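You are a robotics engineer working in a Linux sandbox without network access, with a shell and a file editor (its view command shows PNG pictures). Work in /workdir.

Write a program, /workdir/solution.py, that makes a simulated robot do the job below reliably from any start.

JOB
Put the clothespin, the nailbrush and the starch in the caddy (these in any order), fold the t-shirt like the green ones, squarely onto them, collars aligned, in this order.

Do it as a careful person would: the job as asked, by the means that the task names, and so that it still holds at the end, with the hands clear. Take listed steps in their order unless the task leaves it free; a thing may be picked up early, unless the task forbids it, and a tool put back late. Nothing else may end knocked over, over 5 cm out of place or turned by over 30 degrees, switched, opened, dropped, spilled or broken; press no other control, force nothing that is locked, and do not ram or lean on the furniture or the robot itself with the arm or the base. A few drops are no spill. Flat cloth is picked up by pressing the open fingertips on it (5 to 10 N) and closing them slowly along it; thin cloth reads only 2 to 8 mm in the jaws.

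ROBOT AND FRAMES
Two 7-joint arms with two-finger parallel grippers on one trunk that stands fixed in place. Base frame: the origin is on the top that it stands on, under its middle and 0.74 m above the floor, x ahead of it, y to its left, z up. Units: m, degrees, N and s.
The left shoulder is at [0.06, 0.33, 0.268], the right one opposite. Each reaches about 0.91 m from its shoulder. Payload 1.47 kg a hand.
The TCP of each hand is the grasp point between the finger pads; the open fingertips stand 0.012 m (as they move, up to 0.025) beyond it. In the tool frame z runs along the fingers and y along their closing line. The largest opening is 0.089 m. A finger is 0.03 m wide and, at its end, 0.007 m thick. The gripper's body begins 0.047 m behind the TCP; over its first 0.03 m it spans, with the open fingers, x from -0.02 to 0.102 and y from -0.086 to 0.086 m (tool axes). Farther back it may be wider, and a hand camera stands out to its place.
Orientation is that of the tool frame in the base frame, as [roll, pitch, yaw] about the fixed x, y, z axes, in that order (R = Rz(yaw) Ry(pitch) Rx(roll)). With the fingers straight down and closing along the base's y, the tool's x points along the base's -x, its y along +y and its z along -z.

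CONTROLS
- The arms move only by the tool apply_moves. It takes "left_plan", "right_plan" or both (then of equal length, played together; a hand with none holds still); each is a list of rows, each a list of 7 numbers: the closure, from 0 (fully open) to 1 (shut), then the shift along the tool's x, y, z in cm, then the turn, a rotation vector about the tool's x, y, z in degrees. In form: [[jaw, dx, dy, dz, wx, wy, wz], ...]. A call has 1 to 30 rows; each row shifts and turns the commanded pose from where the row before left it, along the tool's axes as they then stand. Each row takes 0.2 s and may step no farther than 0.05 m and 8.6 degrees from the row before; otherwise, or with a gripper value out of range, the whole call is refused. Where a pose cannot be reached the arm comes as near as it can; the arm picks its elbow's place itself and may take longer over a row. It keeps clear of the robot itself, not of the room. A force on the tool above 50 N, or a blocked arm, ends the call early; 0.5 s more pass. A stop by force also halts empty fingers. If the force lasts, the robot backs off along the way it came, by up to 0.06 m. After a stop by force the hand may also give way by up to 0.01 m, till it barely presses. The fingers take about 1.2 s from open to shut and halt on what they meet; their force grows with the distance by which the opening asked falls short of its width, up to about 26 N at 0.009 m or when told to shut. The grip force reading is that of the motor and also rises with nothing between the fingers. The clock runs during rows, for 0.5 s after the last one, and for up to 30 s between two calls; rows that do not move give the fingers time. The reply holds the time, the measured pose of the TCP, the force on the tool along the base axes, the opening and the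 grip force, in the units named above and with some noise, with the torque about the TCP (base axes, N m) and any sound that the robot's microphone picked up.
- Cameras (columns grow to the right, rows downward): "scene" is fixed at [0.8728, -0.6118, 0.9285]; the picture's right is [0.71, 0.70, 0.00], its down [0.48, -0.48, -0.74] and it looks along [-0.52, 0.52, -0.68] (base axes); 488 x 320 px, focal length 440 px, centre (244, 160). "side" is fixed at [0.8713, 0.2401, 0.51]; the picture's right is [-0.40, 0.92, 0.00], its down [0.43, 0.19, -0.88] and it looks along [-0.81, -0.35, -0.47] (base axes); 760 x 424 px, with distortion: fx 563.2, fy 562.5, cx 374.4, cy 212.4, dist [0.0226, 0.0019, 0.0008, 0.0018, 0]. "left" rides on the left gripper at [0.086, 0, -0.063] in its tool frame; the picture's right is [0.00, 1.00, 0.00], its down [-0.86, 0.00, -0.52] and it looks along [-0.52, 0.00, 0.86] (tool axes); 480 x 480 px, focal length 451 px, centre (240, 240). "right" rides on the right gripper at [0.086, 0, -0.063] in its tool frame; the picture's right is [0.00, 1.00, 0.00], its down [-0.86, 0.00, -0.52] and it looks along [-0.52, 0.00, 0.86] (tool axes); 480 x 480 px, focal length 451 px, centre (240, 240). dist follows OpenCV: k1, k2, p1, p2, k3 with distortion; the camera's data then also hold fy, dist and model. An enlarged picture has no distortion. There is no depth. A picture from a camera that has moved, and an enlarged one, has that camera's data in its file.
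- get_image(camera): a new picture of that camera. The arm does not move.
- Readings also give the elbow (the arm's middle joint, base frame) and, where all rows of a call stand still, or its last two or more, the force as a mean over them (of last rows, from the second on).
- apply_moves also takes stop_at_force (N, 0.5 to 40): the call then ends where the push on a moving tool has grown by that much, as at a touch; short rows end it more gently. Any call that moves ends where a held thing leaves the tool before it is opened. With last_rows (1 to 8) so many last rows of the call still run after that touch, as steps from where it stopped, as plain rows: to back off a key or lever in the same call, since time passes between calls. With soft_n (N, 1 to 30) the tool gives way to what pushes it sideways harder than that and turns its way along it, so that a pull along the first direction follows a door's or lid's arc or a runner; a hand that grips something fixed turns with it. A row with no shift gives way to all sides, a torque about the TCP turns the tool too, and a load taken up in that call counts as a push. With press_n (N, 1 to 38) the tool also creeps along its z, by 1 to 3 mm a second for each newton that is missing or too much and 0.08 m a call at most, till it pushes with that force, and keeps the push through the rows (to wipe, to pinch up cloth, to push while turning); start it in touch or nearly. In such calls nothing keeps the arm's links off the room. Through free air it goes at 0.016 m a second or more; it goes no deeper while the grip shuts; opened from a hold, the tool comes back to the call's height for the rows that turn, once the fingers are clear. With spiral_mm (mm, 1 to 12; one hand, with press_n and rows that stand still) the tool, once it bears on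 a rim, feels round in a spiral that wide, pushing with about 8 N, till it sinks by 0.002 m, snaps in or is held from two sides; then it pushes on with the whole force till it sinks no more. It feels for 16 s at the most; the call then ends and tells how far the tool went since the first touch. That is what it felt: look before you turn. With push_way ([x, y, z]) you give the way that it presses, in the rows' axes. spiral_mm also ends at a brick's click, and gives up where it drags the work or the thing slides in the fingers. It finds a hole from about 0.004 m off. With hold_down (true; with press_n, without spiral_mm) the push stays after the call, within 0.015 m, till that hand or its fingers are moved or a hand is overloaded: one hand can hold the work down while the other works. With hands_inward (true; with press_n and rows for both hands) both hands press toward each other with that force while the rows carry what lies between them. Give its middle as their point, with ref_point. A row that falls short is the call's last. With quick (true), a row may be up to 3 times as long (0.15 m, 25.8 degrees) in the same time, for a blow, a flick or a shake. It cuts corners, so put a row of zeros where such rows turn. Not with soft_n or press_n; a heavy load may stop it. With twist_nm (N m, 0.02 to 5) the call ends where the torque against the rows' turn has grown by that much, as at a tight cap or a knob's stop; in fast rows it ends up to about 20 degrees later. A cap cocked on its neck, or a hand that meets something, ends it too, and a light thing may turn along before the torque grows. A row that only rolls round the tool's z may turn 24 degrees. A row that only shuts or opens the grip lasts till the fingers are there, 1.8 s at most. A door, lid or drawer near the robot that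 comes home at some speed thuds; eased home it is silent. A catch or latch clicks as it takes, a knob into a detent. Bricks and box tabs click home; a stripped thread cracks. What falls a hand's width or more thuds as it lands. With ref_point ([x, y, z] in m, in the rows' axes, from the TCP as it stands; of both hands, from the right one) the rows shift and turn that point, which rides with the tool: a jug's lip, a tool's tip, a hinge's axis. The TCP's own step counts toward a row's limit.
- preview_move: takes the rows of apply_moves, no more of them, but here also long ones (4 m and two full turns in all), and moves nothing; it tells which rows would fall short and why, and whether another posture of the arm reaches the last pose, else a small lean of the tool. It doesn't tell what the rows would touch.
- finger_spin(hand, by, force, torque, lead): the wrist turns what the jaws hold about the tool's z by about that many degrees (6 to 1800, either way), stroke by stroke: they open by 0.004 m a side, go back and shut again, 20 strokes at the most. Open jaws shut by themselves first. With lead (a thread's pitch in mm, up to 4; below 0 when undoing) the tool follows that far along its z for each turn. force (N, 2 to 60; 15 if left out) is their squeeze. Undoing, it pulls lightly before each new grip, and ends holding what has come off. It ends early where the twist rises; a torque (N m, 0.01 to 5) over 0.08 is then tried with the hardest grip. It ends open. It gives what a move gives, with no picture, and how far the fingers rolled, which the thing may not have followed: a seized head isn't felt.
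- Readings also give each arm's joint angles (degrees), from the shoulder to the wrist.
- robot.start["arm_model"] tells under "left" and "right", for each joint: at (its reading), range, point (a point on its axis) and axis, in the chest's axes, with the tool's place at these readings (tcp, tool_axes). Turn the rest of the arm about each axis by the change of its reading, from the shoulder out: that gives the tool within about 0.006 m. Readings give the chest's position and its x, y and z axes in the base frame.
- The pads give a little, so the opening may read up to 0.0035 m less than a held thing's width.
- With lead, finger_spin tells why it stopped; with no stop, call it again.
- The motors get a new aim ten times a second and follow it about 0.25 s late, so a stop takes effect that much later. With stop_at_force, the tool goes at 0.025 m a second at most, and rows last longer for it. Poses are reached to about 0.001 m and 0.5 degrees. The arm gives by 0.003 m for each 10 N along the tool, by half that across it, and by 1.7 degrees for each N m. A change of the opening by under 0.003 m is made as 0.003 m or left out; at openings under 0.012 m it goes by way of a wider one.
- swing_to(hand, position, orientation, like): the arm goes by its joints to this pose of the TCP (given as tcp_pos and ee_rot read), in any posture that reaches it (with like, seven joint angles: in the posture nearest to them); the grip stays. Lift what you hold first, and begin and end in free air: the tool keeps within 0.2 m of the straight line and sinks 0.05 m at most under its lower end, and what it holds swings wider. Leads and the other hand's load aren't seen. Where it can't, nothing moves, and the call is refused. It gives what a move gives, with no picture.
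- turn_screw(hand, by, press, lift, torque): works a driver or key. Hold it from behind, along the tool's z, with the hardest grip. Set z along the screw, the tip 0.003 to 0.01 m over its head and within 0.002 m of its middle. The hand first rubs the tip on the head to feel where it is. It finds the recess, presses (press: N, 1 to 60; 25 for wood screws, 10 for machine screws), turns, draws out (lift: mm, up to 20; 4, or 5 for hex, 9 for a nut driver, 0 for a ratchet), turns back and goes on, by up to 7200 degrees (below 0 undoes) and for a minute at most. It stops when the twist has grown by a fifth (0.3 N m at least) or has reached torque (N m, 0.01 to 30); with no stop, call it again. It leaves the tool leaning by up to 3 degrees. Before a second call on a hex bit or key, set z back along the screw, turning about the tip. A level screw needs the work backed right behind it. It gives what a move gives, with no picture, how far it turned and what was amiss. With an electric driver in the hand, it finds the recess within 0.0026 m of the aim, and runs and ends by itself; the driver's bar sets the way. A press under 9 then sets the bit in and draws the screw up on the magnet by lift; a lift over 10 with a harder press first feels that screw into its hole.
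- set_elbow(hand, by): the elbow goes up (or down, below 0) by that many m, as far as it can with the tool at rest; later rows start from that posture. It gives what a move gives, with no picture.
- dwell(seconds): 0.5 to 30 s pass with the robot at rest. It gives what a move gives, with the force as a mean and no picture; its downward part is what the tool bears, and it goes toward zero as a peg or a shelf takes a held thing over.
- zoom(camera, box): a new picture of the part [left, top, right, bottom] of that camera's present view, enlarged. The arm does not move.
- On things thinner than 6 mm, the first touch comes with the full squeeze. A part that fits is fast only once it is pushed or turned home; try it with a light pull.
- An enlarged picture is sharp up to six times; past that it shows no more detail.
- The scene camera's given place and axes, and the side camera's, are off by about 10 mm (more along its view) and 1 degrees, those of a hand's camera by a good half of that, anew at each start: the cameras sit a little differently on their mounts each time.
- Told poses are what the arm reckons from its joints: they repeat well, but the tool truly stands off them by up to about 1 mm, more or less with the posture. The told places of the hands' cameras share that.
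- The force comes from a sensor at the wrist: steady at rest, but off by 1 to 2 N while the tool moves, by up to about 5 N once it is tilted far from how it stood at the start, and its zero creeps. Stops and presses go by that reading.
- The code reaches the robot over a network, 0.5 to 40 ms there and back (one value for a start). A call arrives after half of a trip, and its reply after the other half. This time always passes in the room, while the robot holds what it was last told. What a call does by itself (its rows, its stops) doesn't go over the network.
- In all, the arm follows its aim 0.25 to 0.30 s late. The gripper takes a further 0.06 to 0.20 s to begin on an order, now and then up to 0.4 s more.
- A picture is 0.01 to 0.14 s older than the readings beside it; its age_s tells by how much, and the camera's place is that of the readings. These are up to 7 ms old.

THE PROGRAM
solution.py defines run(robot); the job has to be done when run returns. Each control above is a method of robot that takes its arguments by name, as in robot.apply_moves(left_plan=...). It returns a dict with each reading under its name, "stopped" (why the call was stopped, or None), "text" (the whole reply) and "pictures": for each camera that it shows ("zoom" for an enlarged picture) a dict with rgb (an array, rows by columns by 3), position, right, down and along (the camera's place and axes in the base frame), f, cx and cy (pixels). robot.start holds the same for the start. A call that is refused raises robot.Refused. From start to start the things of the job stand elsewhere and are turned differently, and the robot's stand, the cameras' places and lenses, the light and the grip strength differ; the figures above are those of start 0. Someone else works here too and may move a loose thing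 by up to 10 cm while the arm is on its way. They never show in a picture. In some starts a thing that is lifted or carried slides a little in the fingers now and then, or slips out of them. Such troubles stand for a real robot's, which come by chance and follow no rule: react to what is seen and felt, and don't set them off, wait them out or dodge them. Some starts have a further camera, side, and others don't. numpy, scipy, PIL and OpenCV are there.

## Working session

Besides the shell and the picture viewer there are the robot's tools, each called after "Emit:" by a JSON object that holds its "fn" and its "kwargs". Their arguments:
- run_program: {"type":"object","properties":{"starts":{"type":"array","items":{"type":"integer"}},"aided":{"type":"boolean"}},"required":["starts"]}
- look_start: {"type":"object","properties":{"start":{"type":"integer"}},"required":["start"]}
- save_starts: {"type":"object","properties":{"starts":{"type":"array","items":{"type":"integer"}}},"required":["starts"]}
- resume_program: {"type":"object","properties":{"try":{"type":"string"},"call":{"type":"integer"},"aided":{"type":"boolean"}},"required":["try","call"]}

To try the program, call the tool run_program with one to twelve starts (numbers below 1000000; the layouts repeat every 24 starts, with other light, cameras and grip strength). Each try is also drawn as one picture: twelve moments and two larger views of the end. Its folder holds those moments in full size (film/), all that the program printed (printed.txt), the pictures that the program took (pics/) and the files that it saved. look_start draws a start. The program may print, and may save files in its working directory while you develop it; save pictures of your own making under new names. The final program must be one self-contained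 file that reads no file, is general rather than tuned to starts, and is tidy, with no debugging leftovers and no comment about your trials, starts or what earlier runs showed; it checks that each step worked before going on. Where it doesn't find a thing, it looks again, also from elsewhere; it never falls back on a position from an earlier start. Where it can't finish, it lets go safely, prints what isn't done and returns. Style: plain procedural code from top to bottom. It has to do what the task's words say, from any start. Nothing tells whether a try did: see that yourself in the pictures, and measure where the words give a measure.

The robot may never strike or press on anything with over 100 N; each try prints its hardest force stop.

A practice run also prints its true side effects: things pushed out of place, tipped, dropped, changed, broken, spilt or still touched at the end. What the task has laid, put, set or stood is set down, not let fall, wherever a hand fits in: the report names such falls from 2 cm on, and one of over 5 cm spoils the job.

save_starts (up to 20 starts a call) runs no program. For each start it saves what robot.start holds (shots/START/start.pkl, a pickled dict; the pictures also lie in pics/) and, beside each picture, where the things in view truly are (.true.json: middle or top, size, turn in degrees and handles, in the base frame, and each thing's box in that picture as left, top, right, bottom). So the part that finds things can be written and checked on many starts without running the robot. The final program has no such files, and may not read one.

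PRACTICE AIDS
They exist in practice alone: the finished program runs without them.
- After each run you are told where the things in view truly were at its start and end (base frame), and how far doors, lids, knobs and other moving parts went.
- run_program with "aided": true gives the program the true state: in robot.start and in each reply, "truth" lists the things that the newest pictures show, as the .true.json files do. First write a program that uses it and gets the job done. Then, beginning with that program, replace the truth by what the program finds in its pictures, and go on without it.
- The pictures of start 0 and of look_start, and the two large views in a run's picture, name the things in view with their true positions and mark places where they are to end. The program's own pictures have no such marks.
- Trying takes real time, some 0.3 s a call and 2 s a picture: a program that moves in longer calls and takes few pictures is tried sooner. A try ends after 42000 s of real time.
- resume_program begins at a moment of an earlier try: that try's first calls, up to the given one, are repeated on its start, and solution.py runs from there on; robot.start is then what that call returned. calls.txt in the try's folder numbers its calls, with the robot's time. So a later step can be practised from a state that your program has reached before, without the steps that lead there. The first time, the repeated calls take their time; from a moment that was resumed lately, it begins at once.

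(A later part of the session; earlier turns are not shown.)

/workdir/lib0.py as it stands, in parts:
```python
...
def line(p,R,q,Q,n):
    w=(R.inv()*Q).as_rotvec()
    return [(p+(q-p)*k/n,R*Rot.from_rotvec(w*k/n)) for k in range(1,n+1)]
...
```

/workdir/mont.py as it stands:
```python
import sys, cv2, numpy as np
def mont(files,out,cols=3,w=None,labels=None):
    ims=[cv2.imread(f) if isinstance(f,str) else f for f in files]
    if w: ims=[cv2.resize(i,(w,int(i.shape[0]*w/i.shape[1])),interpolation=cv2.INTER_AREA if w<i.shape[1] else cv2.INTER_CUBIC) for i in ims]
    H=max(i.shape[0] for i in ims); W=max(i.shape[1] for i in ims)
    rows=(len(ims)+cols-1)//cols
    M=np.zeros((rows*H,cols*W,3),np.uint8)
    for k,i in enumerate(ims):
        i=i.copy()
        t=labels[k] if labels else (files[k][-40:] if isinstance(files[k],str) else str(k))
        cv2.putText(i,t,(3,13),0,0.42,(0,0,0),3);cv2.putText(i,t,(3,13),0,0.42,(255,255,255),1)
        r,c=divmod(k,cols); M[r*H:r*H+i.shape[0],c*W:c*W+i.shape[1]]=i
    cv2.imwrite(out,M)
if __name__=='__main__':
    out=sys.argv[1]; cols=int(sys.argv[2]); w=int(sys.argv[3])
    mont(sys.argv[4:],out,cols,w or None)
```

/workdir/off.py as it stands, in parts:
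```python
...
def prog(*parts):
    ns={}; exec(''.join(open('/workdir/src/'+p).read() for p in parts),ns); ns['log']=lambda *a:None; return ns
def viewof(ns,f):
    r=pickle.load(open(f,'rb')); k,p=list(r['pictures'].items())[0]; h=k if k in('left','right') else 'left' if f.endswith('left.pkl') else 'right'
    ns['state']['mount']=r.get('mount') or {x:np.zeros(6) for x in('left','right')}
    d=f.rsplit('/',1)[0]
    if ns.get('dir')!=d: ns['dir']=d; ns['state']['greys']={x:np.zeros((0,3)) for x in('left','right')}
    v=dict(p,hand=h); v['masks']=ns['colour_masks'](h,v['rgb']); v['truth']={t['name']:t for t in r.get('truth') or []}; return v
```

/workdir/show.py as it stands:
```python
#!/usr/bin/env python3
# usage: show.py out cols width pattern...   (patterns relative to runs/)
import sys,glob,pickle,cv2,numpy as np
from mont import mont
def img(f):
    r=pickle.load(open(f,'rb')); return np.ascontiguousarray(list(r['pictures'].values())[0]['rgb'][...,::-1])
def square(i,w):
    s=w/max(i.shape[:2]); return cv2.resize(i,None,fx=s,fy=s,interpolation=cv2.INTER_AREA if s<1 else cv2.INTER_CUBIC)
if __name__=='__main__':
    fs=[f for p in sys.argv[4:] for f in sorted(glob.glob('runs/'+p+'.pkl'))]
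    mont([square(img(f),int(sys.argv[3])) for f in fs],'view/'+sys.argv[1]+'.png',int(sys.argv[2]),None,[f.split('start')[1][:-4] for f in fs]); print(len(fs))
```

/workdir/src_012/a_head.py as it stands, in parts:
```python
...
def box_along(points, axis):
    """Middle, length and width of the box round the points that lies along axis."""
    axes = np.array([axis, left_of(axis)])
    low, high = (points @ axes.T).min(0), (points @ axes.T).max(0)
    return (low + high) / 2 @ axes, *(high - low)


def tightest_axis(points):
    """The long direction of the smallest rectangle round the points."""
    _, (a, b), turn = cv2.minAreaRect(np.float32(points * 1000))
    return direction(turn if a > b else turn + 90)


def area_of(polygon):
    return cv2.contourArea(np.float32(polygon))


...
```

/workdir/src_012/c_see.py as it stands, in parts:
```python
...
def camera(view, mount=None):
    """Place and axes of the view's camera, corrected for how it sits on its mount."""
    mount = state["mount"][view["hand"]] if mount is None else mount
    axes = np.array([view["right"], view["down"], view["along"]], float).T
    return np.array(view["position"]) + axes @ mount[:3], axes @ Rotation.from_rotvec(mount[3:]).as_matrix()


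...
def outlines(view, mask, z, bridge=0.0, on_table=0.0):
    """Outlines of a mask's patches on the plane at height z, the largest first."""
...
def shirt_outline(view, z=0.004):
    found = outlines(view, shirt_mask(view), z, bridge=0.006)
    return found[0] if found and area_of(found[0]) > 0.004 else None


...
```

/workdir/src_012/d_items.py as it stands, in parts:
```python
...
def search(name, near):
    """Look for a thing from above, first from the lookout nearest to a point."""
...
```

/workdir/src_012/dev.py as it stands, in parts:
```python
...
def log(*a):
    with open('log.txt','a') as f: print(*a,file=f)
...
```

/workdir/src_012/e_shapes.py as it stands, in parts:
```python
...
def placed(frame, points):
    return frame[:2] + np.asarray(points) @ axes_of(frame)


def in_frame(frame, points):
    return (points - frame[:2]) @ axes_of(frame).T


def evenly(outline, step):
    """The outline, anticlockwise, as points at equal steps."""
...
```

View /workdir/view/b.png

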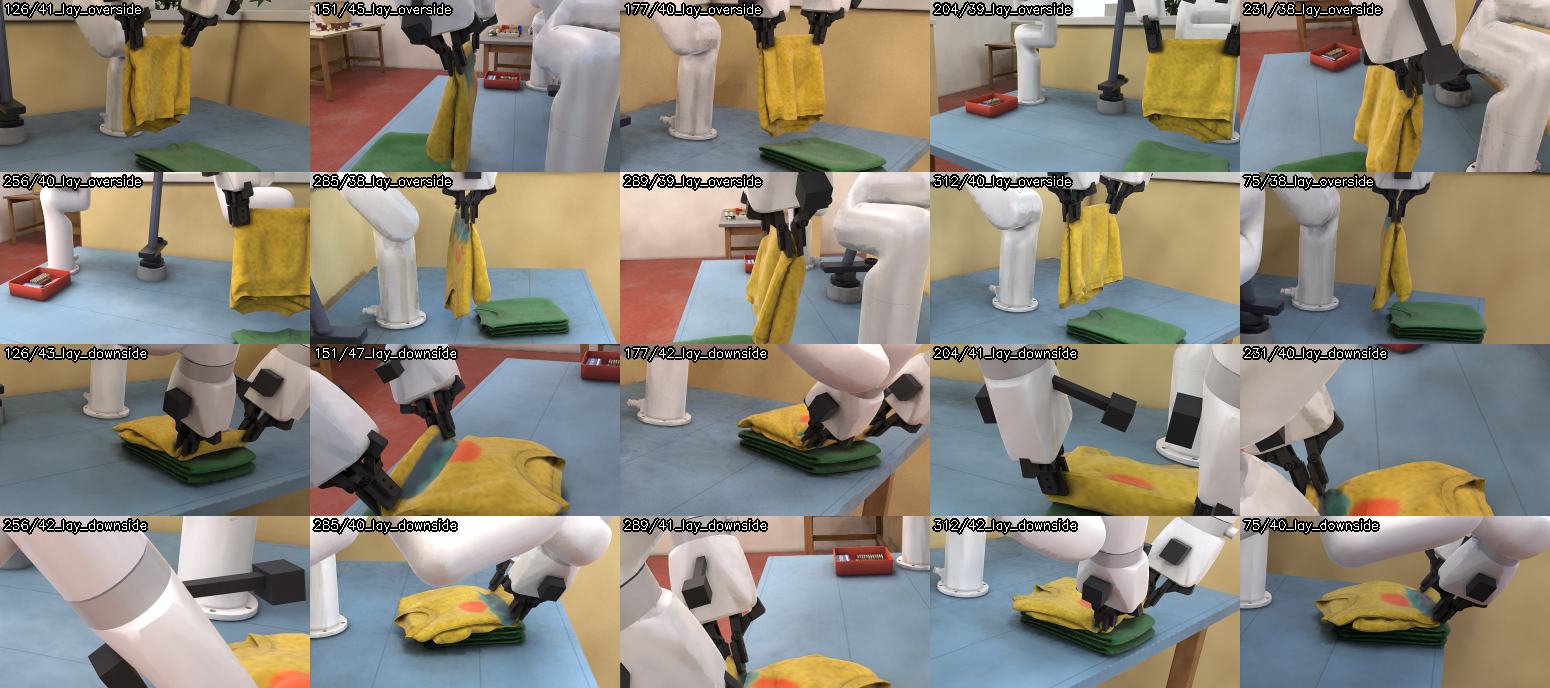

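View /workdir/view/a.png

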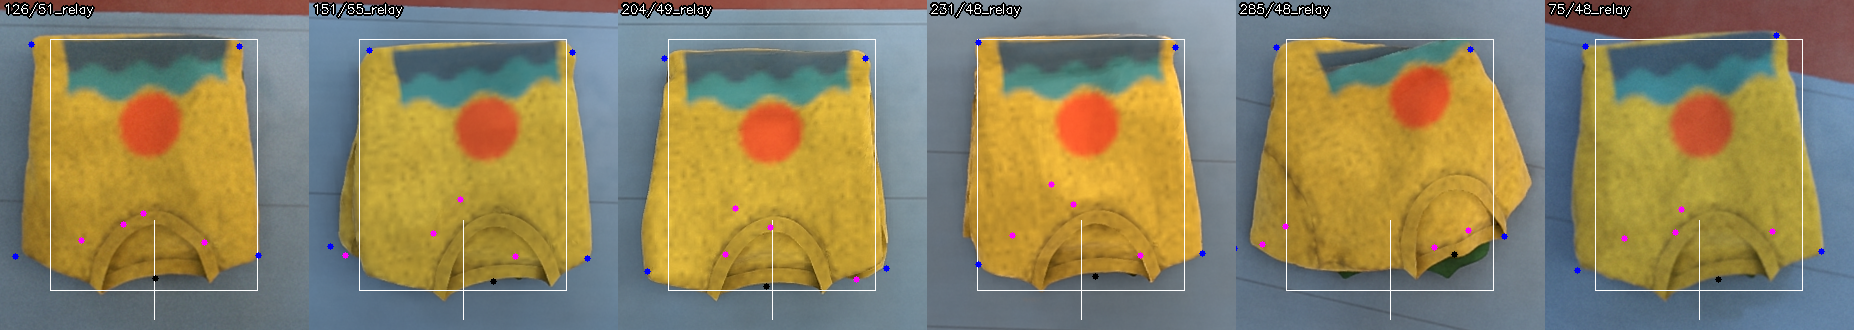

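```bash
cd /workdir; cat > tstage.py <<'E'
#!/usr/bin/env python3
# tstage.py cols px 'glob'... : crops aligned with the shirt's sides; prints truth in that frame
import sys
from off import *
from mont import mont
ns=prog('a_head.py','b_move.py','c_see.py','e_shapes.py'); globals().update(ns)
ims=[];N=[]; S=float(sys.argv[2]); hx,hy=map(float,sys.argv[3].split(','))
for f in [f for p in sys.argv[4:] for f in sorted(glob.glob('runs/'+p+'.pkl'))]:
    d=f.rsplit('/',1)[0]
    for g in sorted(glob.glob(d+'/0[1-4]_*left.pkl')): viewof(ns,g)
    v=viewof(ns,f); t=v['truth']['yellow t-shirt']; o=shirt_outline(v,.01); p=evenly(o,.002)
    best=None
    for a in np.arange(-25,25,.25):
        l=in_frame(np.array([0,0,a]),p); s0,s1=l[:,0].min(),l[:,0].max(); m=(l[:,0]>s0+.02)&(l[:,0]<s1-.05); c=(l[m,1].max()+l[m,1].min())/2
        A,B=l[m&(l[:,1]>c),1],l[m&(l[:,1]<c),1]; e=np.abs(A-np.median(A)).mean()+np.abs(B-np.median(B)).mean()
        if best is None or e<best[0]: best=(e,a,(s0+s1)/2,(np.median(A)+np.median(B))/2,np.median(A)-np.median(B),s1-s0)
    _,a,s,c,w,L=best; fr=np.array([*placed(np.array([0,0,a]),(s,c)),a]); l=in_frame(fr,p)
    X,Y=np.arange(hx,-hx,-1/S),np.arange(hy,-hy,-1/S)
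    P=placed(fr,np.dstack(np.meshgrid(X,Y,indexing='ij')).reshape(-1,2)); c,ax=camera(v); r=(np.c_[P,np.full(len(P),.01)]-c)@ax; px=np.float32(r[:,:2]/r[:,2:]*v['f']+239.5).reshape(len(X),len(Y),2)
    im=cv2.remap(v['rgb'],px,None,cv2.INTER_CUBIC)[...,::-1].copy(); q=lambda p:(int((hy-p[1])*S),int((hx-p[0])*S))
    O=in_frame(fr,np.array(t['own_corners'])[:,:2]); K=in_frame(fr,np.array([t['neck'][:2]]))[0]
    for p_ in O: cv2.circle(im,q(p_),3,(255,0,255),-1)
    cv2.circle(im,q(K),3,(0,0,0),-1); cv2.line(im,q((hx,0)),q((hx-.04,0)),(255,255,255),1)
    e=l[(l[:,0]<0)&(np.abs(l[:,1])<.07)]; sk=np.degrees(np.polyfit(e[:,1],e[:,0],1)[0])
    print(f.split('start')[1][:-9].ljust(14),'ang',a,'w',round(w*1000),'L',round(L*1000),'ext',(np.r_[l[:,1].min(),l[:,1].max()]*1000).round(),'near-edge skew',round(sk,1),'neck',(K*1000).round(),'top',t['top_z'],'own',(O*1000).round().astype(int).tolist())
    ims.append(im); N.append(f.split('start')[1][:-9])
mont(ims,'view/a.png',int(sys.argv[1]),None,N)
E
chmod +x tstage.py; ./tstage.py 6 900 0.13,0.12 '012_*/*_cross_left'; ./tstage.py 11 700 0.245,0.11 '012_*/*_side2_left'
```

```text
126/34_cross   ang 0.5 w 183 L 220 ext [-94.  94.] near-edge skew 0.2 neck [101.  -3.] top 0.042 own [[83, -57], [76, 21], [45, 3], [31, -19]]
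151/39_cross   ang 5.0 w 195 L 220 ext [-99.  99.] near-edge skew -0.3 neck [97. -1.] top 0.04 own [[93, -34], [86, 32], [5, 19], [27, 2]]
177/34_cross   ang -0.5 w 187 L 211 ext [-98.  95.] near-edge skew 1.4 neck [100.  16.] top 0.039 own [[81, -11], [94, 31], [5, -40], [24, -28]]
204/32_cross   ang 5.25 w 187 L 221 ext [-95.  96.] near-edge skew -0.0 neck [99.  2.] top 0.039 own [[90, -39], [75, 31], [14, -32], [2, 47]]
231/32_cross   ang 3.75 w 183 L 221 ext [-93.  93.] near-edge skew -0.8 neck [102.  -9.] top 0.046 own [[92, -30], [55, 26], [19, 0], [17, 41]]
256/34_cross   ang 10.25 w 184 L 227 ext [-94.  94.] near-edge skew -2.3 neck [103.   6.] top 0.042 own [[85, -30], [70, 25], [32, -5], [20, 46]]
285/32_cross   ang 4.5 w 184 L 230 ext [-93.  94.] near-edge skew -0.9 neck [104. -17.] top 0.043 own [[78, -32], [57, 26], [50, 25], [11, 58]]
289/32_cross   ang 11.5 w 184 L 227 ext [-96.  95.] near-edge skew -2.6 neck [103.  -1.] top 0.038 own [[91, -41], [76, 19], [28, -8], [13, 53]]
312/33_cross   ang 16.5 w 187 L 221 ext [-95.  97.] near-edge skew -2.7 neck [98. -9.] top 0.039 own [[97, -35], [75, 30], [31, -25], [8, 34]]
50/35_cross    ang -8.75 w 212 L 234 ext [-109.  109.] near-edge skew -2.5 neck [115.  57.] top 0.049 own [[31, -52], [28, 69], [-38, 23], [66, -52]]
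75/31_cross    ang -9.5 w 188 L 224 ext [-95.  96.] near-edge skew -5.1 neck [103.  11.] top 0.039 own [[91, -25], [73, 33], [30, -27], [11, 49]]
126/33_side2   ang 1.0 w 174 L 439 ext [-89.  96.] near-edge skew -0.2 neck [210.  -0.] top 0.038 own [[-204, -54], [-196, 5], [150, 9], [143, -17]]
151/38_side2   ang 5.0 w 183 L 450 ext [-96.  96.] near-edge skew 5.5 neck [213.  -3.] top 0.044 own [[-205, -18], [-194, 22], [119, 17], [143, 0]]
177/33_side2   ang -2.25 w 177 L 440 ext [-94.  95.] near-edge skew -1.5 neck [214.  17.] top 0.039 own [[-193, -5], [-204, 13], [117, -39], [138, -28]]
204/31_side2   ang 3.75 w 174 L 444 ext [-90.  91.] near-edge skew 5.0 neck [211.  -2.] top 0.027 own [[-212, -28], [-187, 16], [127, -36], [110, 39]]
231/31_side2   ang 4.5 w 176 L 442 ext [-94.  90.] near-edge skew 9.4 neck [211.  -9.] top 0.038 own [[-200, -19], [-185, 20], [128, -1], [122, 39]]
256/33_side2   ang 11.25 w 169 L 443 ext [-89.  91.] near-edge skew 3.3 neck [209.   2.] top 0.033 own [[-203, -14], [-179, 23], [142, -10], [129, 40]]
285/31_side2   ang 4.0 w 173 L 443 ext [-88.  93.] near-edge skew 6.2 neck [211. -20.] top 0.034 own [[-201, -19], [-182, 20], [161, 27], [120, 56]]
289/31_side2   ang 11.25 w 169 L 442 ext [-89.  89.] near-edge skew 2.2 neck [211.  -7.] top 0.033 own [[-203, -29], [-200, 11], [135, -13], [120, 44]]
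312/32_side2   ang 15.0 w 174 L 447 ext [-95.  92.] near-edge skew 4.8 neck [212. -14.] top 0.034 own [[-214, -23], [-194, 14], [145, -29], [120, 28]]
50/34_side2    ang -3.0 w 192 L 419 ext [-99. 110.] near-edge skew -1.5 neck [209.  30.] top 0.041 own [[-177, -43], [-207, 72], [52, 16], [150, -74]]
75/30_side2    ang -4.75 w 173 L 444 ext [-88.  89.] near-edge skew 2.7 neck [209.  -3.] top 0.04 own [[-206, -23], [-191, 17], [134, -32], [120, 43]]
```

View /workdir/view/a.png

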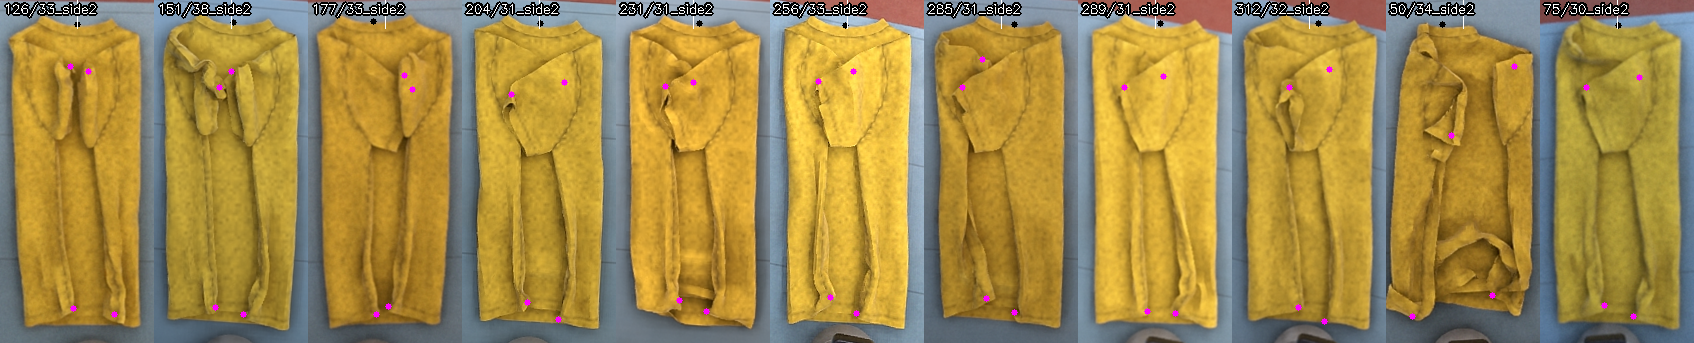

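```bash
cd /workdir; ./show.py b 5 310 '012_*/*_lay_resside' '012_*/*_lay_resscene' ; ./tstage.py 6 500 0.25,0.27 '012_start1[2-7]*/*_o[2]_left' '012_start177/*o3_left' '012_start2*/*_o2_left' '012_start312/*o2_left' '012_start75/*o2_left' '012_start50/*o[23]_left' > /dev/null
```

```text
20
```

View /workdir/view/b.png

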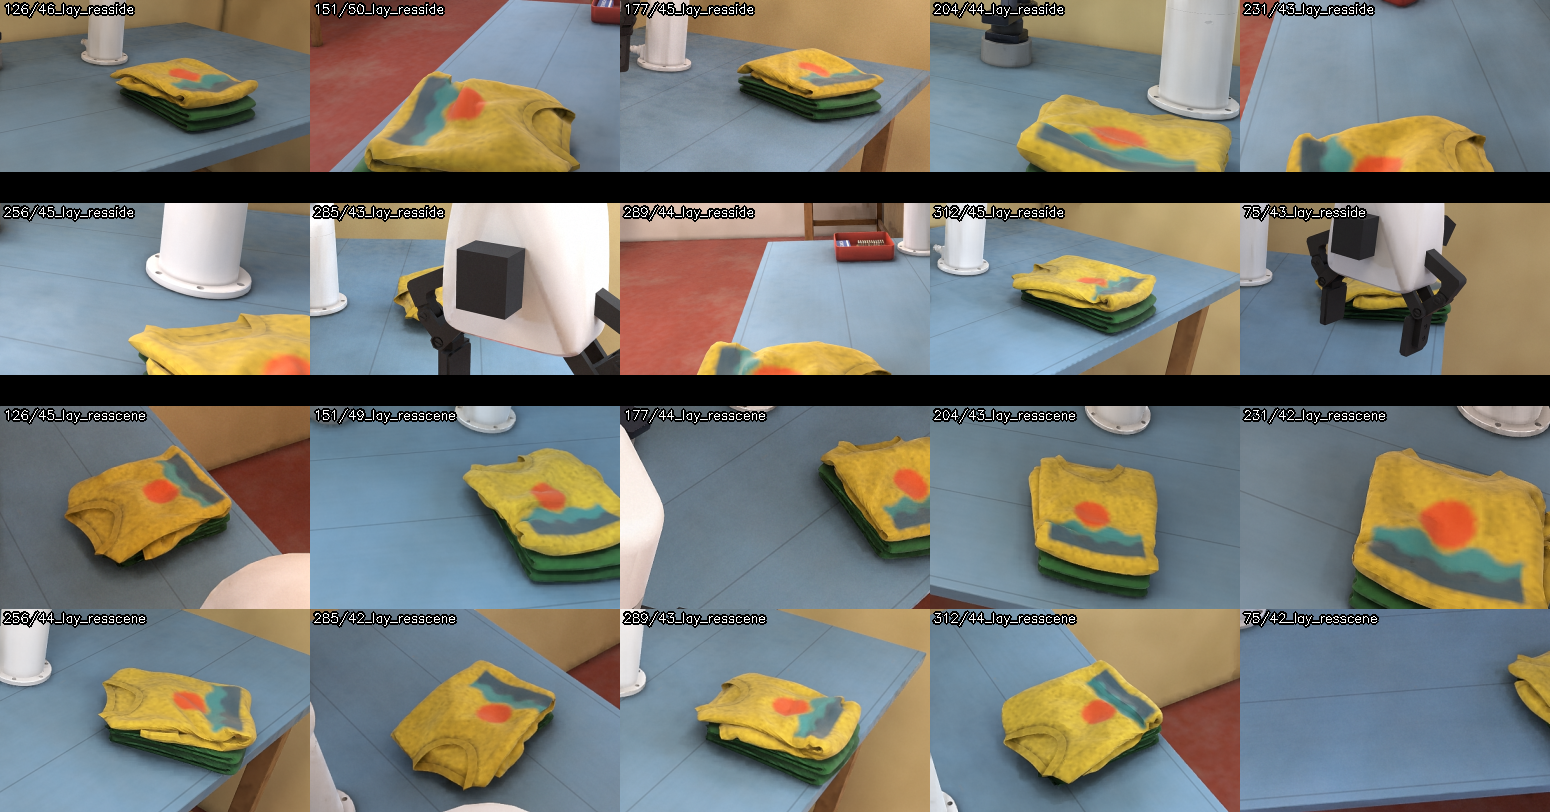

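View /workdir/view/a.png

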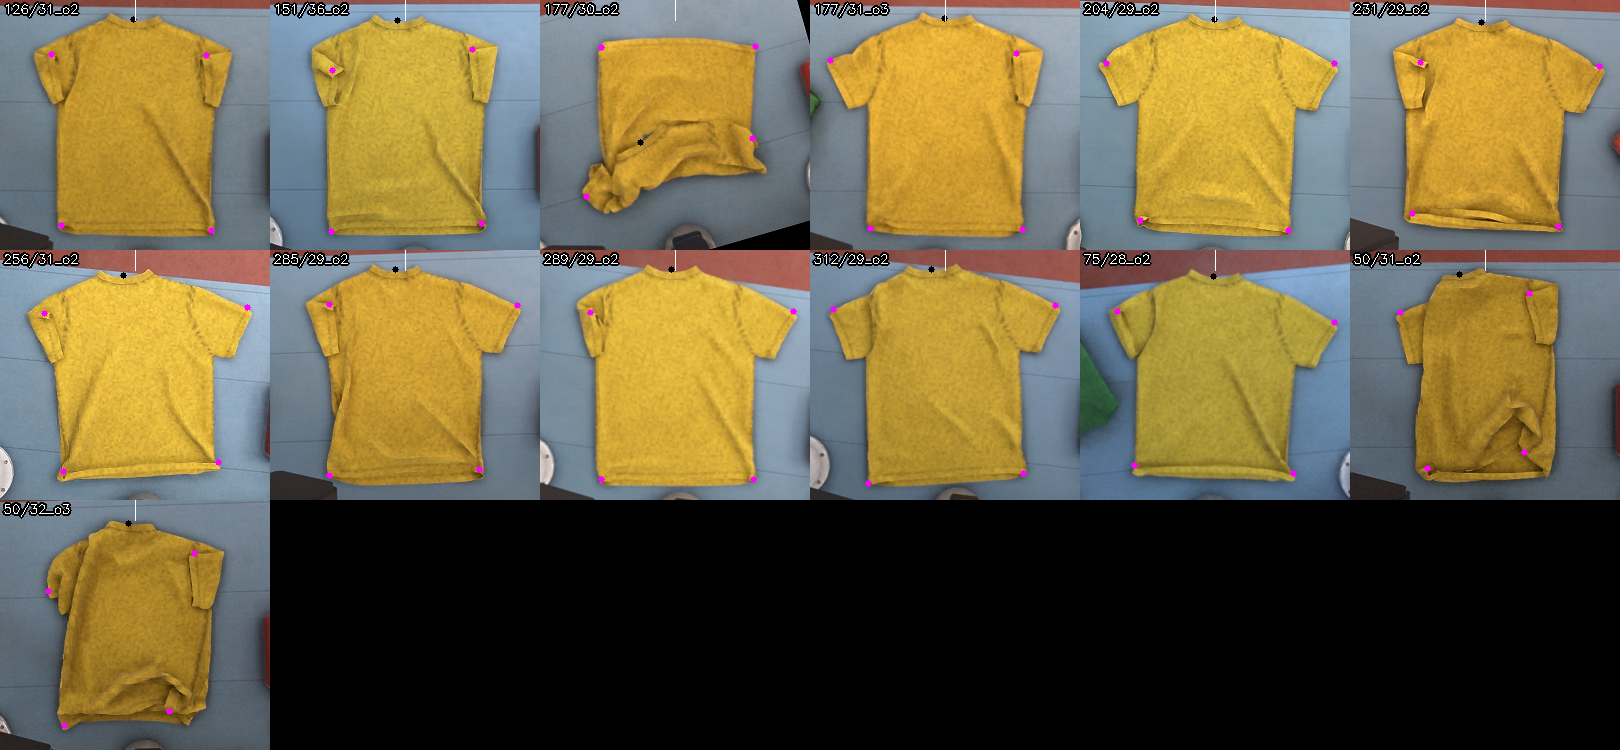

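```bash
cd /workdir; python3 - <<'E'
import glob,re,numpy as np
for d in sorted(glob.glob('runs/012_*')):
    neck=None; out=[]
    for l in open(d+'/log.txt'):
        if l.startswith('truth ('): neck=np.array(eval(l[6:])[1][:2])
        if (l.startswith('flat') and 'body 1.0' in l) or l.startswith('refit'):
            f=np.array(re.search(r'\[(.*?)\]',l).group(1).split(),float); a=np.radians(f[2]); r=neck-f[:2]
            s=f"{l[:5]} {f[2]:.1f} neck {1000*(r@[np.cos(a),np.sin(a)]):.0f},{1000*(r@[-np.sin(a),np.cos(a)]):.0f}"
            if l.startswith('refit'):
                b=eval(l[l.index('[(') :]); s+=f" hem{b[0]} mid{b[4]} top{b[-2]}"
            out.append(s)
    print(d[9:],' | '.join(out))
E
grep -E "side2|^side|refused|NOTDONE" runs/012_start312/log.txt | cut -c1-420 | sed -n 3,16p
```

```text
start101 
start126 flat  0.9 neck 416,1 | refit 0.9 neck 417,-1 hem(-155, 83) mid(-158, 89) top(-196, 91) | refit 0.8 neck 418,-1 hem(-90, 75) mid(-90, 87) top(-91, 92)
start151 flat  1.7 neck 418,5 | refit 3.8 neck 420,-4 hem(-148, 89) mid(-161, 91) top(-200, 93) | refit 4.6 neck 422,-2 hem(-86, 88) mid(-93, 92) top(-95, 97)
start177 flat  -2.0 neck 415,14 | refit -2.7 neck 420,15 hem(-157, 88) mid(-153, 91) top(-183, 90) | refit -2.2 neck 423,17 hem(-81, 84) mid(-89, 90) top(-94, 92)
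start204 flat  2.4 neck 413,-3 | refit 3.6 neck 418,-3 hem(-140, 91) mid(-157, 88) top(-225, 90) | refit 3.9 neck 422,-3 hem(-84, 87) mid(-91, 86) top(-89, 90)
start231 flat  1.5 neck 412,7 | refit 2.7 neck 415,-1 hem(-150, 86) mid(-161, 90) top(-220, 90) | refit 3.9 neck 418,-7 hem(-91, 81) mid(-89, 88) top(-91, 92)
start256 flat  8.6 neck 403,8 | refit 9.9 neck 415,3 hem(-146, 93) mid(-159, 86) top(-235, 90) | refit 10.4 neck 418,2 hem(-90, 79) mid(-88, 80) top(-90, 90)
start285 flat  2.7 neck 415,-9 | refit 2.7 neck 421,-14 hem(-150, 89) mid(-168, 92) top(-248, 96) | refit 3.7 neck 421,-21 hem(-89, 83) mid(-90, 85) top(-90, 93)
start289 flat  10.0 neck 414,-5 | refit 10.0 neck 416,-5 hem(-146, 92) mid(-158, 90) top(-226, 91) | refit 10.6 neck 423,-7 hem(-91, 81) mid(-88, 83) top(-89, 88)
start312 flat  11.5 neck 416,-3 | refit 12.5 neck 417,-6 hem(-143, 89) mid(-159, 91) top(-229, 92) | refit 14.4 neck 422,-11 hem(-88, 84) mid(-88, 87) top(-92, 93)
start50 refit -7.1 neck 418,44 hem(-118, 92) mid(-136, 91) top(-148, 92) | refit -6.7 neck 417,41 hem(-104, 95) mid(-102, 95) top(-94, 93)
start75 flat  -6.6 neck 407,2 | refit -5.8 neck 417,2 hem(-144, 91) mid(-157, 90) top(-227, 88) | refit -5.4 neck 423,-1 hem(-89, 84) mid(-89, 88) top(-86, 89)
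NOTDONE a move ended early (stopped in row 4 (left hand): the arm was blocked (arm near the other arm); the commanded pose is now the measured one)
refused left [ 3.700e-01  2.800e-01  1.700e-01  1.915e+02 -3.100e-01  4.000e-02
side 1 {'right': [0.05, 0.145], 'left': [0.341, 0.192]}
refused right [ 9.0000e-02  1.8000e-01  1.6000e-01  1.9151e+02 -0.0000e+00 -0.0000e+00
side 1 {'right': [0.05, 0.074], 'left': [0.377, 0.083]}
side -1 {'left': [0.05, -0.129], 'right': [0.312, -0.235]}
  [side2] rows 1 t 248.6 real 19 l [0.147, -0.093, 0.116] [193, 0, 0] F[0.4, -0.1, 0.2] o0.0344 g0.0 e0.07 
  [side2] rows 1 t 252.6 real 13 r [0.425, -0.141, 0.117] [192, 0, 0] F[-0.5, -0.4, 0.4] o0.034 g0.2 e0.09 
  [side2] rows 3 t 253.8 real 22 l [0.145, -0.094, 0.006] [192, 0, 0] F[0.3, -0.2, 0.2] o0.0344 g0.1 e0.09 r [0.426, -0.14, 0.006] [192, 0, 0] F[-0.3, -0.5, 1.1] o0.034 g0.0 e0.16 
  [side2] rows 3 t 255.7 real 106 l [0.146, -0.094, 0.002] [192, 0, 0] F[0.5, 0.8, 6.2] o0.0032 g27.6 e0.09 r [0.427, -0.139, 0.003] [193, 0, 0] F[-0.3, 0.6, 5.5] o0.0029 g27.2 e0.16 
  [side2] rows 13 t 259.0 real 228 l [0.132, -0.033, 0.014] [192, 5, -24] F[0.1, 0.5, 1.7] o0.0032 g28.0 e0.07 r [0.368, 0.124, 0.011] [193, 6, -25] F[-0.1, -0.7, 0.8] o0.0029 g28.3 e0.19 
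  [side2] rows 4 t 261.0 real 115 l [0.13, -0.021, 0.123] [193, 5, -24] F[0.4, 0.3, 1.0] o0.026 g0.0 e0.03 r [0.365, 0.136, 0.121] [193, 6, -25] F[-0.4, -0.4, 0.0] o0.026 g0.0 e0.17 
  [side2] rows 1 t 261.8 real 4 r [0.365, 0.137, 0.14] [193, 6, -25] F[-0.1, -0.2, 0.4] o0.026 g0.0 e0.17 
  [side2] rows 1 t 266.4 real 14 r [0.401, -0.45, 0.22] [240, 0, 0] F[-0.2, -0.3, 0.4] o0.0887 g0.1 e-0.01 
```

```bash
cd /workdir; grep -vE "swung|survey" runs/012_start101/log.txt | cut -c1-200 | sed -n 2,45p; ./show.py a 6 255 '012_start101/1[2-9]_*' '012_start101/2[0-1]_*' '012_start101/*_o?_*' '012_start101/*_ends?_*'
```

```text
mount {'left': [2.5, -0.6, -9.5, -0.2, -0.4, 0.2], 'right': [-5.2, 2.9, -4.9, -0.1, 0.0, 0.1]} 409
pile [  0.306   0.598 200.676] [0.204 0.56 ] 0.0 {'name': 'folded green t-shirt', 'centre': [0.2, 0.565, 0.01], 'size': [0.189, 0.229, 0.021], 'yaw': 108.0, 'tilt': 0, 'foot_top_z': [-0.002, 0.022]}
inside {'nailbrush': 0.0, 'clothespin': 0.0, 'starch': 0.0}
  [items] rows 8 t 26.9 real 36 r [0.336, -0.02, 0.159] [153, 0, 0] F[0.0, 0.0, 0.2] o0.0502 g0.1 e0.04 
  [items] rows 1 t 27.7 real 3 r [0.334, -0.014, 0.061] [154, 0, 0] F[0.0, -0.1, -0.1] o0.0502 g0.1 e0.12 
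  [items] rows 1 t 28.6 real 3 r [0.334, -0.015, 0.139] [154, 0, 0] F[-0.3, 0.0, 0.3] o0.0502 g0.1 e0.05 
  [items] rows 1 t 33.4 real 10 r [0.33, -0.165, 0.46] [270, 0, 31] F[-0.7, -0.1, 0.0] o0.0888 g0.0 e-0.06 
inside {'nailbrush': 0.0, 'clothespin': 0.0, 'starch': 0.0}
  [items] rows 8 t 37.0 real 9 r [0.335, -0.019, 0.159] [153, 0, 0] F[-0.1, 0.0, 0.2] o0.0502 g0.0 e0.04 
  [items] rows 1 t 38.0 real 3 r [0.333, -0.015, 0.06] [154, 0, 0] F[-0.1, 0.0, -0.1] o0.0502 g0.1 e0.12 
  [items] rows 1 t 39.0 real 3 r [0.334, -0.015, 0.14] [154, 0, 0] F[-0.1, 0.0, 0.0] o0.0502 g0.0 e0.05 
  [items] rows 1 t 43.8 real 9 r [0.33, -0.164, 0.461] [270, 0, 31] F[-0.5, 0.2, 0.0] o0.0888 g0.1 e-0.06 
inside {'nailbrush': 0.0, 'clothespin': 0.0, 'starch': 0.0}
  [items] rows 8 t 48.8 real 13 r [0.336, -0.019, 0.16] [153, 0, 0] F[-0.3, 0.1, 0.0] o0.0502 g0.0 e0.04 
  [items] rows 1 t 49.6 real 4 r [0.334, -0.016, 0.061] [154, 0, 0] F[-0.4, 0.0, -0.2] o0.0502 g0.1 e0.12 
  [items] rows 1 t 50.5 real 4 r [0.334, -0.016, 0.139] [154, 0, 0] F[0.0, 0.2, -0.2] o0.0502 g0.1 e0.05 
  [items] rows 1 t 55.5 real 15 r [0.33, -0.164, 0.461] [270, 0, 31] F[-0.9, 0.0, 0.0] o0.0888 g0.0 e-0.06 
inside {'nailbrush': 0.0, 'clothespin': 0.0, 'starch': 0.0}
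  [items] rows 8 t 59.5 real 15 r [0.333, -0.017, 0.16] [153, 0, 0] F[-0.2, 0.1, 0.2] o0.0502 g0.0 e0.04 
  [items] rows 1 t 60.5 real 3 r [0.334, -0.015, 0.061] [153, 0, 0] F[0.2, 0.1, 0.1] o0.0502 g0.1 e0.12 
  [items] rows 1 t 62.1 real 6 r [0.336, -0.016, 0.14] [153, 0, 0] F[-0.2, 0.1, 0.0] o0.0502 g0.1 e0.06 
  [items] rows 1 t 67.0 real 14 r [0.33, -0.164, 0.46] [270, 0, 31] F[-0.8, 0.3, -0.1] o0.0888 g0.1 e-0.06 
inside {'nailbrush': 0.0, 'clothespin': 0.0, 'starch': 0.0}
  [items] rows 8 t 71.0 real 11 r [0.335, -0.017, 0.16] [153, 0, 0] F[-0.2, -0.1, 0.0] o0.0502 g0.1 e0.04 
  [items] rows 1 t 71.8 real 3 r [0.333, -0.014, 0.061] [154, 0, 0] F[-0.4, 0.4, 0.1] o0.0502 g0.0 e0.12 
  [items] rows 1 t 72.7 real 3 r [0.333, -0.015, 0.14] [154, 0, 0] F[-0.3, 0.1, 0.7] o0.0502 g0.0 e0.05 
  [items] rows 1 t 77.5 real 13 r [0.329, -0.164, 0.46] [270, 0, 31] F[-0.7, 0.1, -0.1] o0.0888 g0.0 e-0.06 
inside {'nailbrush': 0.0, 'clothespin': 0.0, 'starch': 0.0}
  [items] rows 4 t 80.8 real 10 r [0.44, -0.059, 0.16] [300, 0, 0] F[-0.1, 0.0, -0.1] o0.0416 g0.1 e0.11 
  [items] rows 1 t 82.4 real 4 r [0.44, -0.058, 0.06] [301, 0, 0] F[-0.2, 0.0, 0.1] o0.0416 g0.1 e0.15 
pick clothespin [ 0.4394 -0.0591] -59.1 {'name': 'clothespin', 'centre': [0.44, -0.058, 0.008], 'size': [0.085, 0.022, 0.016], 'yaw': -59.0, 'tilt': 0, 'foot_top_z': [0.0, 0.016]}
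  [items] rows 1 t 83.2 real 4 r [0.432, -0.046, 0.038] [301, 0, 0] F[-0.1, 0.4, -0.1] o0.0416 g0.1 e0.16 
  [items] rows 1 t 85.2 real 7 r [0.431, -0.046, 0.003] [301, 0, 0] F[0.0, 0.0, -0.1] o0.0416 g0.1 e0.18 
  [items] rows 1 t 86.5 real 3 r [0.432, -0.046, 0.003] [301, 0, 0] F[-0.5, 0.1, 0.1] o0.0 g21.2 e0.18 
  [items] rows 3 t 87.7 real 4 r [0.432, -0.046, 0.103] [301, 0, 0] F[-0.3, 0.0, -0.1] o0.0 g20.8 e0.13 
  [items] rows 1 t 88.4 real 3 r [0.432, -0.046, 0.14] [301, 0, 0] F[-0.3, 0.0, -0.1] o0.0 g21.2 e0.12 
  [items] rows 1 t 91.5 real 9 r [0.33, -0.163, 0.46] [270, 0, 31] F[-0.6, 0.0, -0.1] o0.0818 g0.1 e-0.06 
inside {'nailbrush': 0.0, 'clothespin': 0.0, 'starch': 0.0}
  [items] rows 3 t 95.2 real 10 r [0.366, -0.115, 0.16] [297, 0, 0] F[-0.1, 0.0, 0.0] o0.0419 g0.1 e0.03 
  [items] rows 1 t 96.0 real 3 r [0.368, -0.118, 0.06] [296, 0, 0] F[-0.4, -0.2, -0.5] o0.0419 g0.0 e0.09 
pick clothespin [ 0.3671 -0.1178] -63.0 {'name': 'clothespin', 'centre': [0.368, -0.117, 0.008], 'size': [0.085, 0.022, 0.016], 'yaw': -63.0, 'tilt': 0, 'foot_top_z': [0.0, 0.016]}
  [items] rows 1 t 97.6 real 5 r [0.361, -0.105, 0.038] [297, 0, 0] F[-0.1, -0.1, 0.0] o0.0419 g0.0 e0.10 
  [items] rows 1 t 99.6 real 4 r [0.36, -0.105, 0.003] [297, 0, 0] F[-0.2, 0.1, 0.2] o0.0419 g0.1 e0.13 
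  [items] rows 1 t 101.1 real 5 r [0.361, -0.104, 0.004] [297, 0, 0] F[-0.1, 0.0, 0.8] o0.0188 g26.2 e0.13 
17
```

View /workdir/view/a.png

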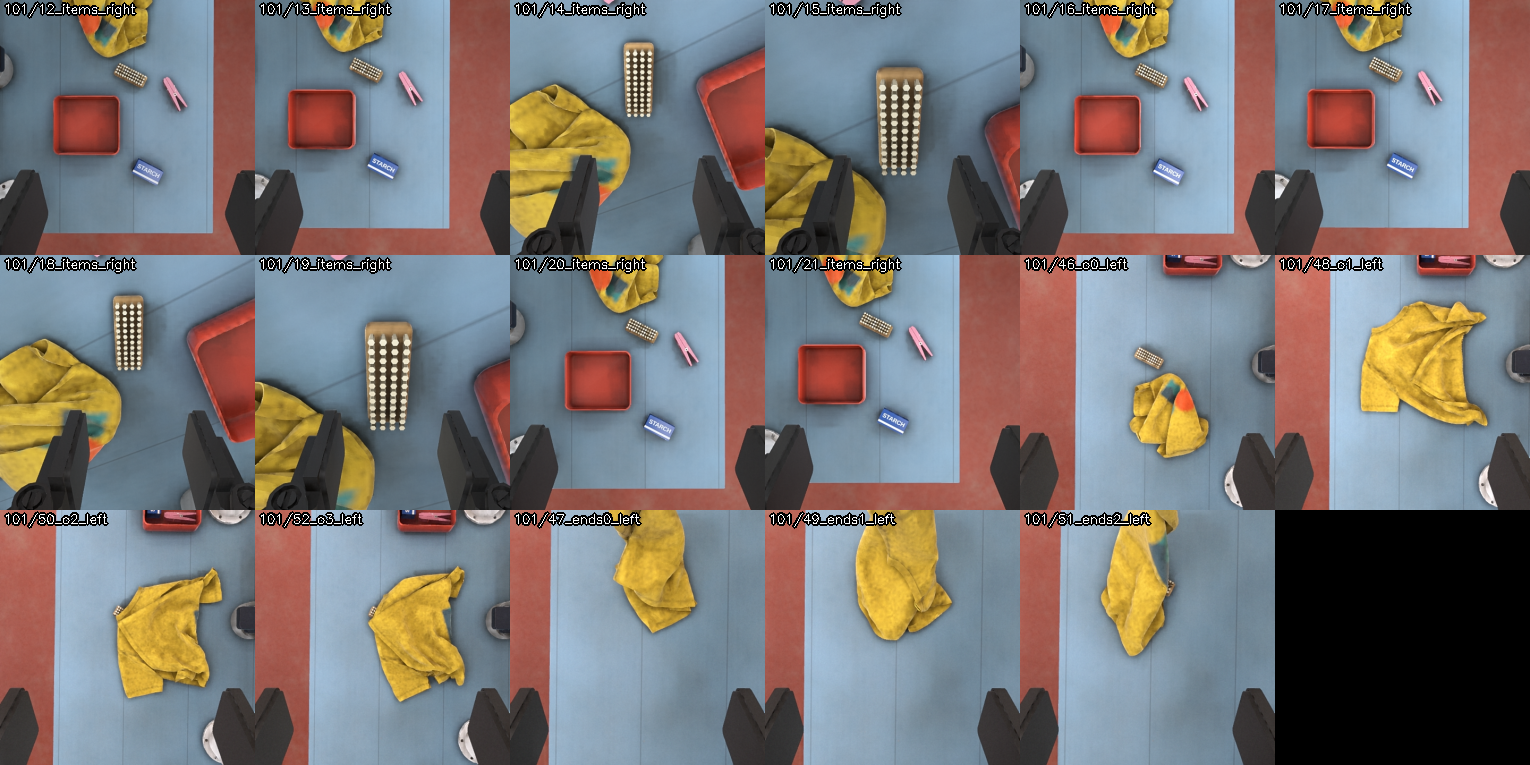

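```bash
cd /workdir; cat > /tmp/t1.py <<'E'
import sys; sys.path.insert(0,'/workdir')
from off import *
from mont import mont
ns=prog('a_head.py','b_move.py','c_see.py','e_shapes.py'); globals().update(ns)
ims=[]
for f in sorted(glob.glob('runs/012_start101/[01]*right.pkl')):
    v=viewof(ns,f)
    if '14_' in f or '15_' in f:
        for o in outlines(v,v['masks']['nailbrush'],.012,.016,0)[:3]:
            print(f[-20:],area_of(o),box_along(o,tightest_axis(o)))
        im=v['rgb'][...,::-1].copy(); im[v['masks']['nailbrush']>0]=(255,0,255); ims.append(im)
mont(ims,'view/a.png',2,None,['a','b'])
E
python3 /tmp/t1.py; cat titems.py | head -30
```

```text
1/14_items_right.pkl 0.002312479600583791 (array([ 0.33412356, -0.01522344]), np.float64(0.08052996237156002), np.float64(0.030136316887496156))
1/14_items_right.pkl 0.0003370990462036594 (array([0.23845866, 0.06110664]), np.float64(0.1026615228841436), np.float64(0.02839926126148684))
1/14_items_right.pkl 0.00013977618264182645 (array([0.19907338, 0.26351487]), np.float64(0.038693345640394006), np.float64(0.016708830971934346))
1/15_items_right.pkl 0.0034254890354997666 (array([0.30556043, 0.03881687]), np.float64(0.1988443947325672), np.float64(0.08943438655688063))
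1/15_items_right.pkl 5.829886768227155e-05 (array([0.2575321 , 0.16034512]), np.float64(0.025637624223394273), np.float64(0.00876053639603519))
1/15_items_right.pkl 2.5124102197793263e-05 (array([0.28087562, 0.11011267]), np.float64(0.02867886140327664), np.float64(0.004721754717451454))
# regression test of find_thing on saved pictures
import sys
from off import *
ns=prog('a_head.py','b_move.py','c_see.py'); globals().update(ns)
res={}
for f in sorted(sum((glob.glob(p) for p in sys.argv[1:]),[])):
    v=viewof(ns,f); T=v['truth']
    if 'caddy' in T: cad=T['caddy']['centre']
    for n in('starch','clothespin','nailbrush','caddy','pile'):
        t=T.get(n if n!='pile' else 'folded green t-shirt'); close=v['position'][2]<0.33
        got=find_thing(v,n,0.028 if close else 0.016 if n!='pile' else 0.02); key=(n,'close' if close else 'far')
        if t is None:
            if got and n not in('pile','caddy'): print('FALSE',f[5:],n,got['middle'].round(2))
            continue
        pl,ax=camera(v); d=(np.array(t['centre'])-pl)@ax; px=d[:2]/d[2]*451+240; r=SIZE[n][0]/2/d[2]*451
        if px.min()<r or px.max()>480-r or (px[1]+r>310 and abs(px[0]-240)+r>130) or t['centre'][2]>0.035: continue
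        if n in SIZE and n not in('caddy','pile') and t['centre'][2]>SIZE[n][2]/2+0.002: continue
        if close and n in('caddy','pile') or (close and abs(px[0]-240)>70): continue
        e=None if got is None else (distance(got['middle'],t['centre'])*1000,abs((angle_of(got['axis'])-t['yaw']+45)%90-45))
        res.setdefault(key,[]).append(e)
        if e is None or e[0]>9 or e[1]>8: print('BAD',f[5:],n,e and np.round(e),round(v['position'][2],2))
for k,v in sorted(res.items()):
    g=np.array([e for e in v if e]); print(k,len(g),'/',len(v),'median',np.median(g,0).round(1),'max',g.max(0).round(1))
```

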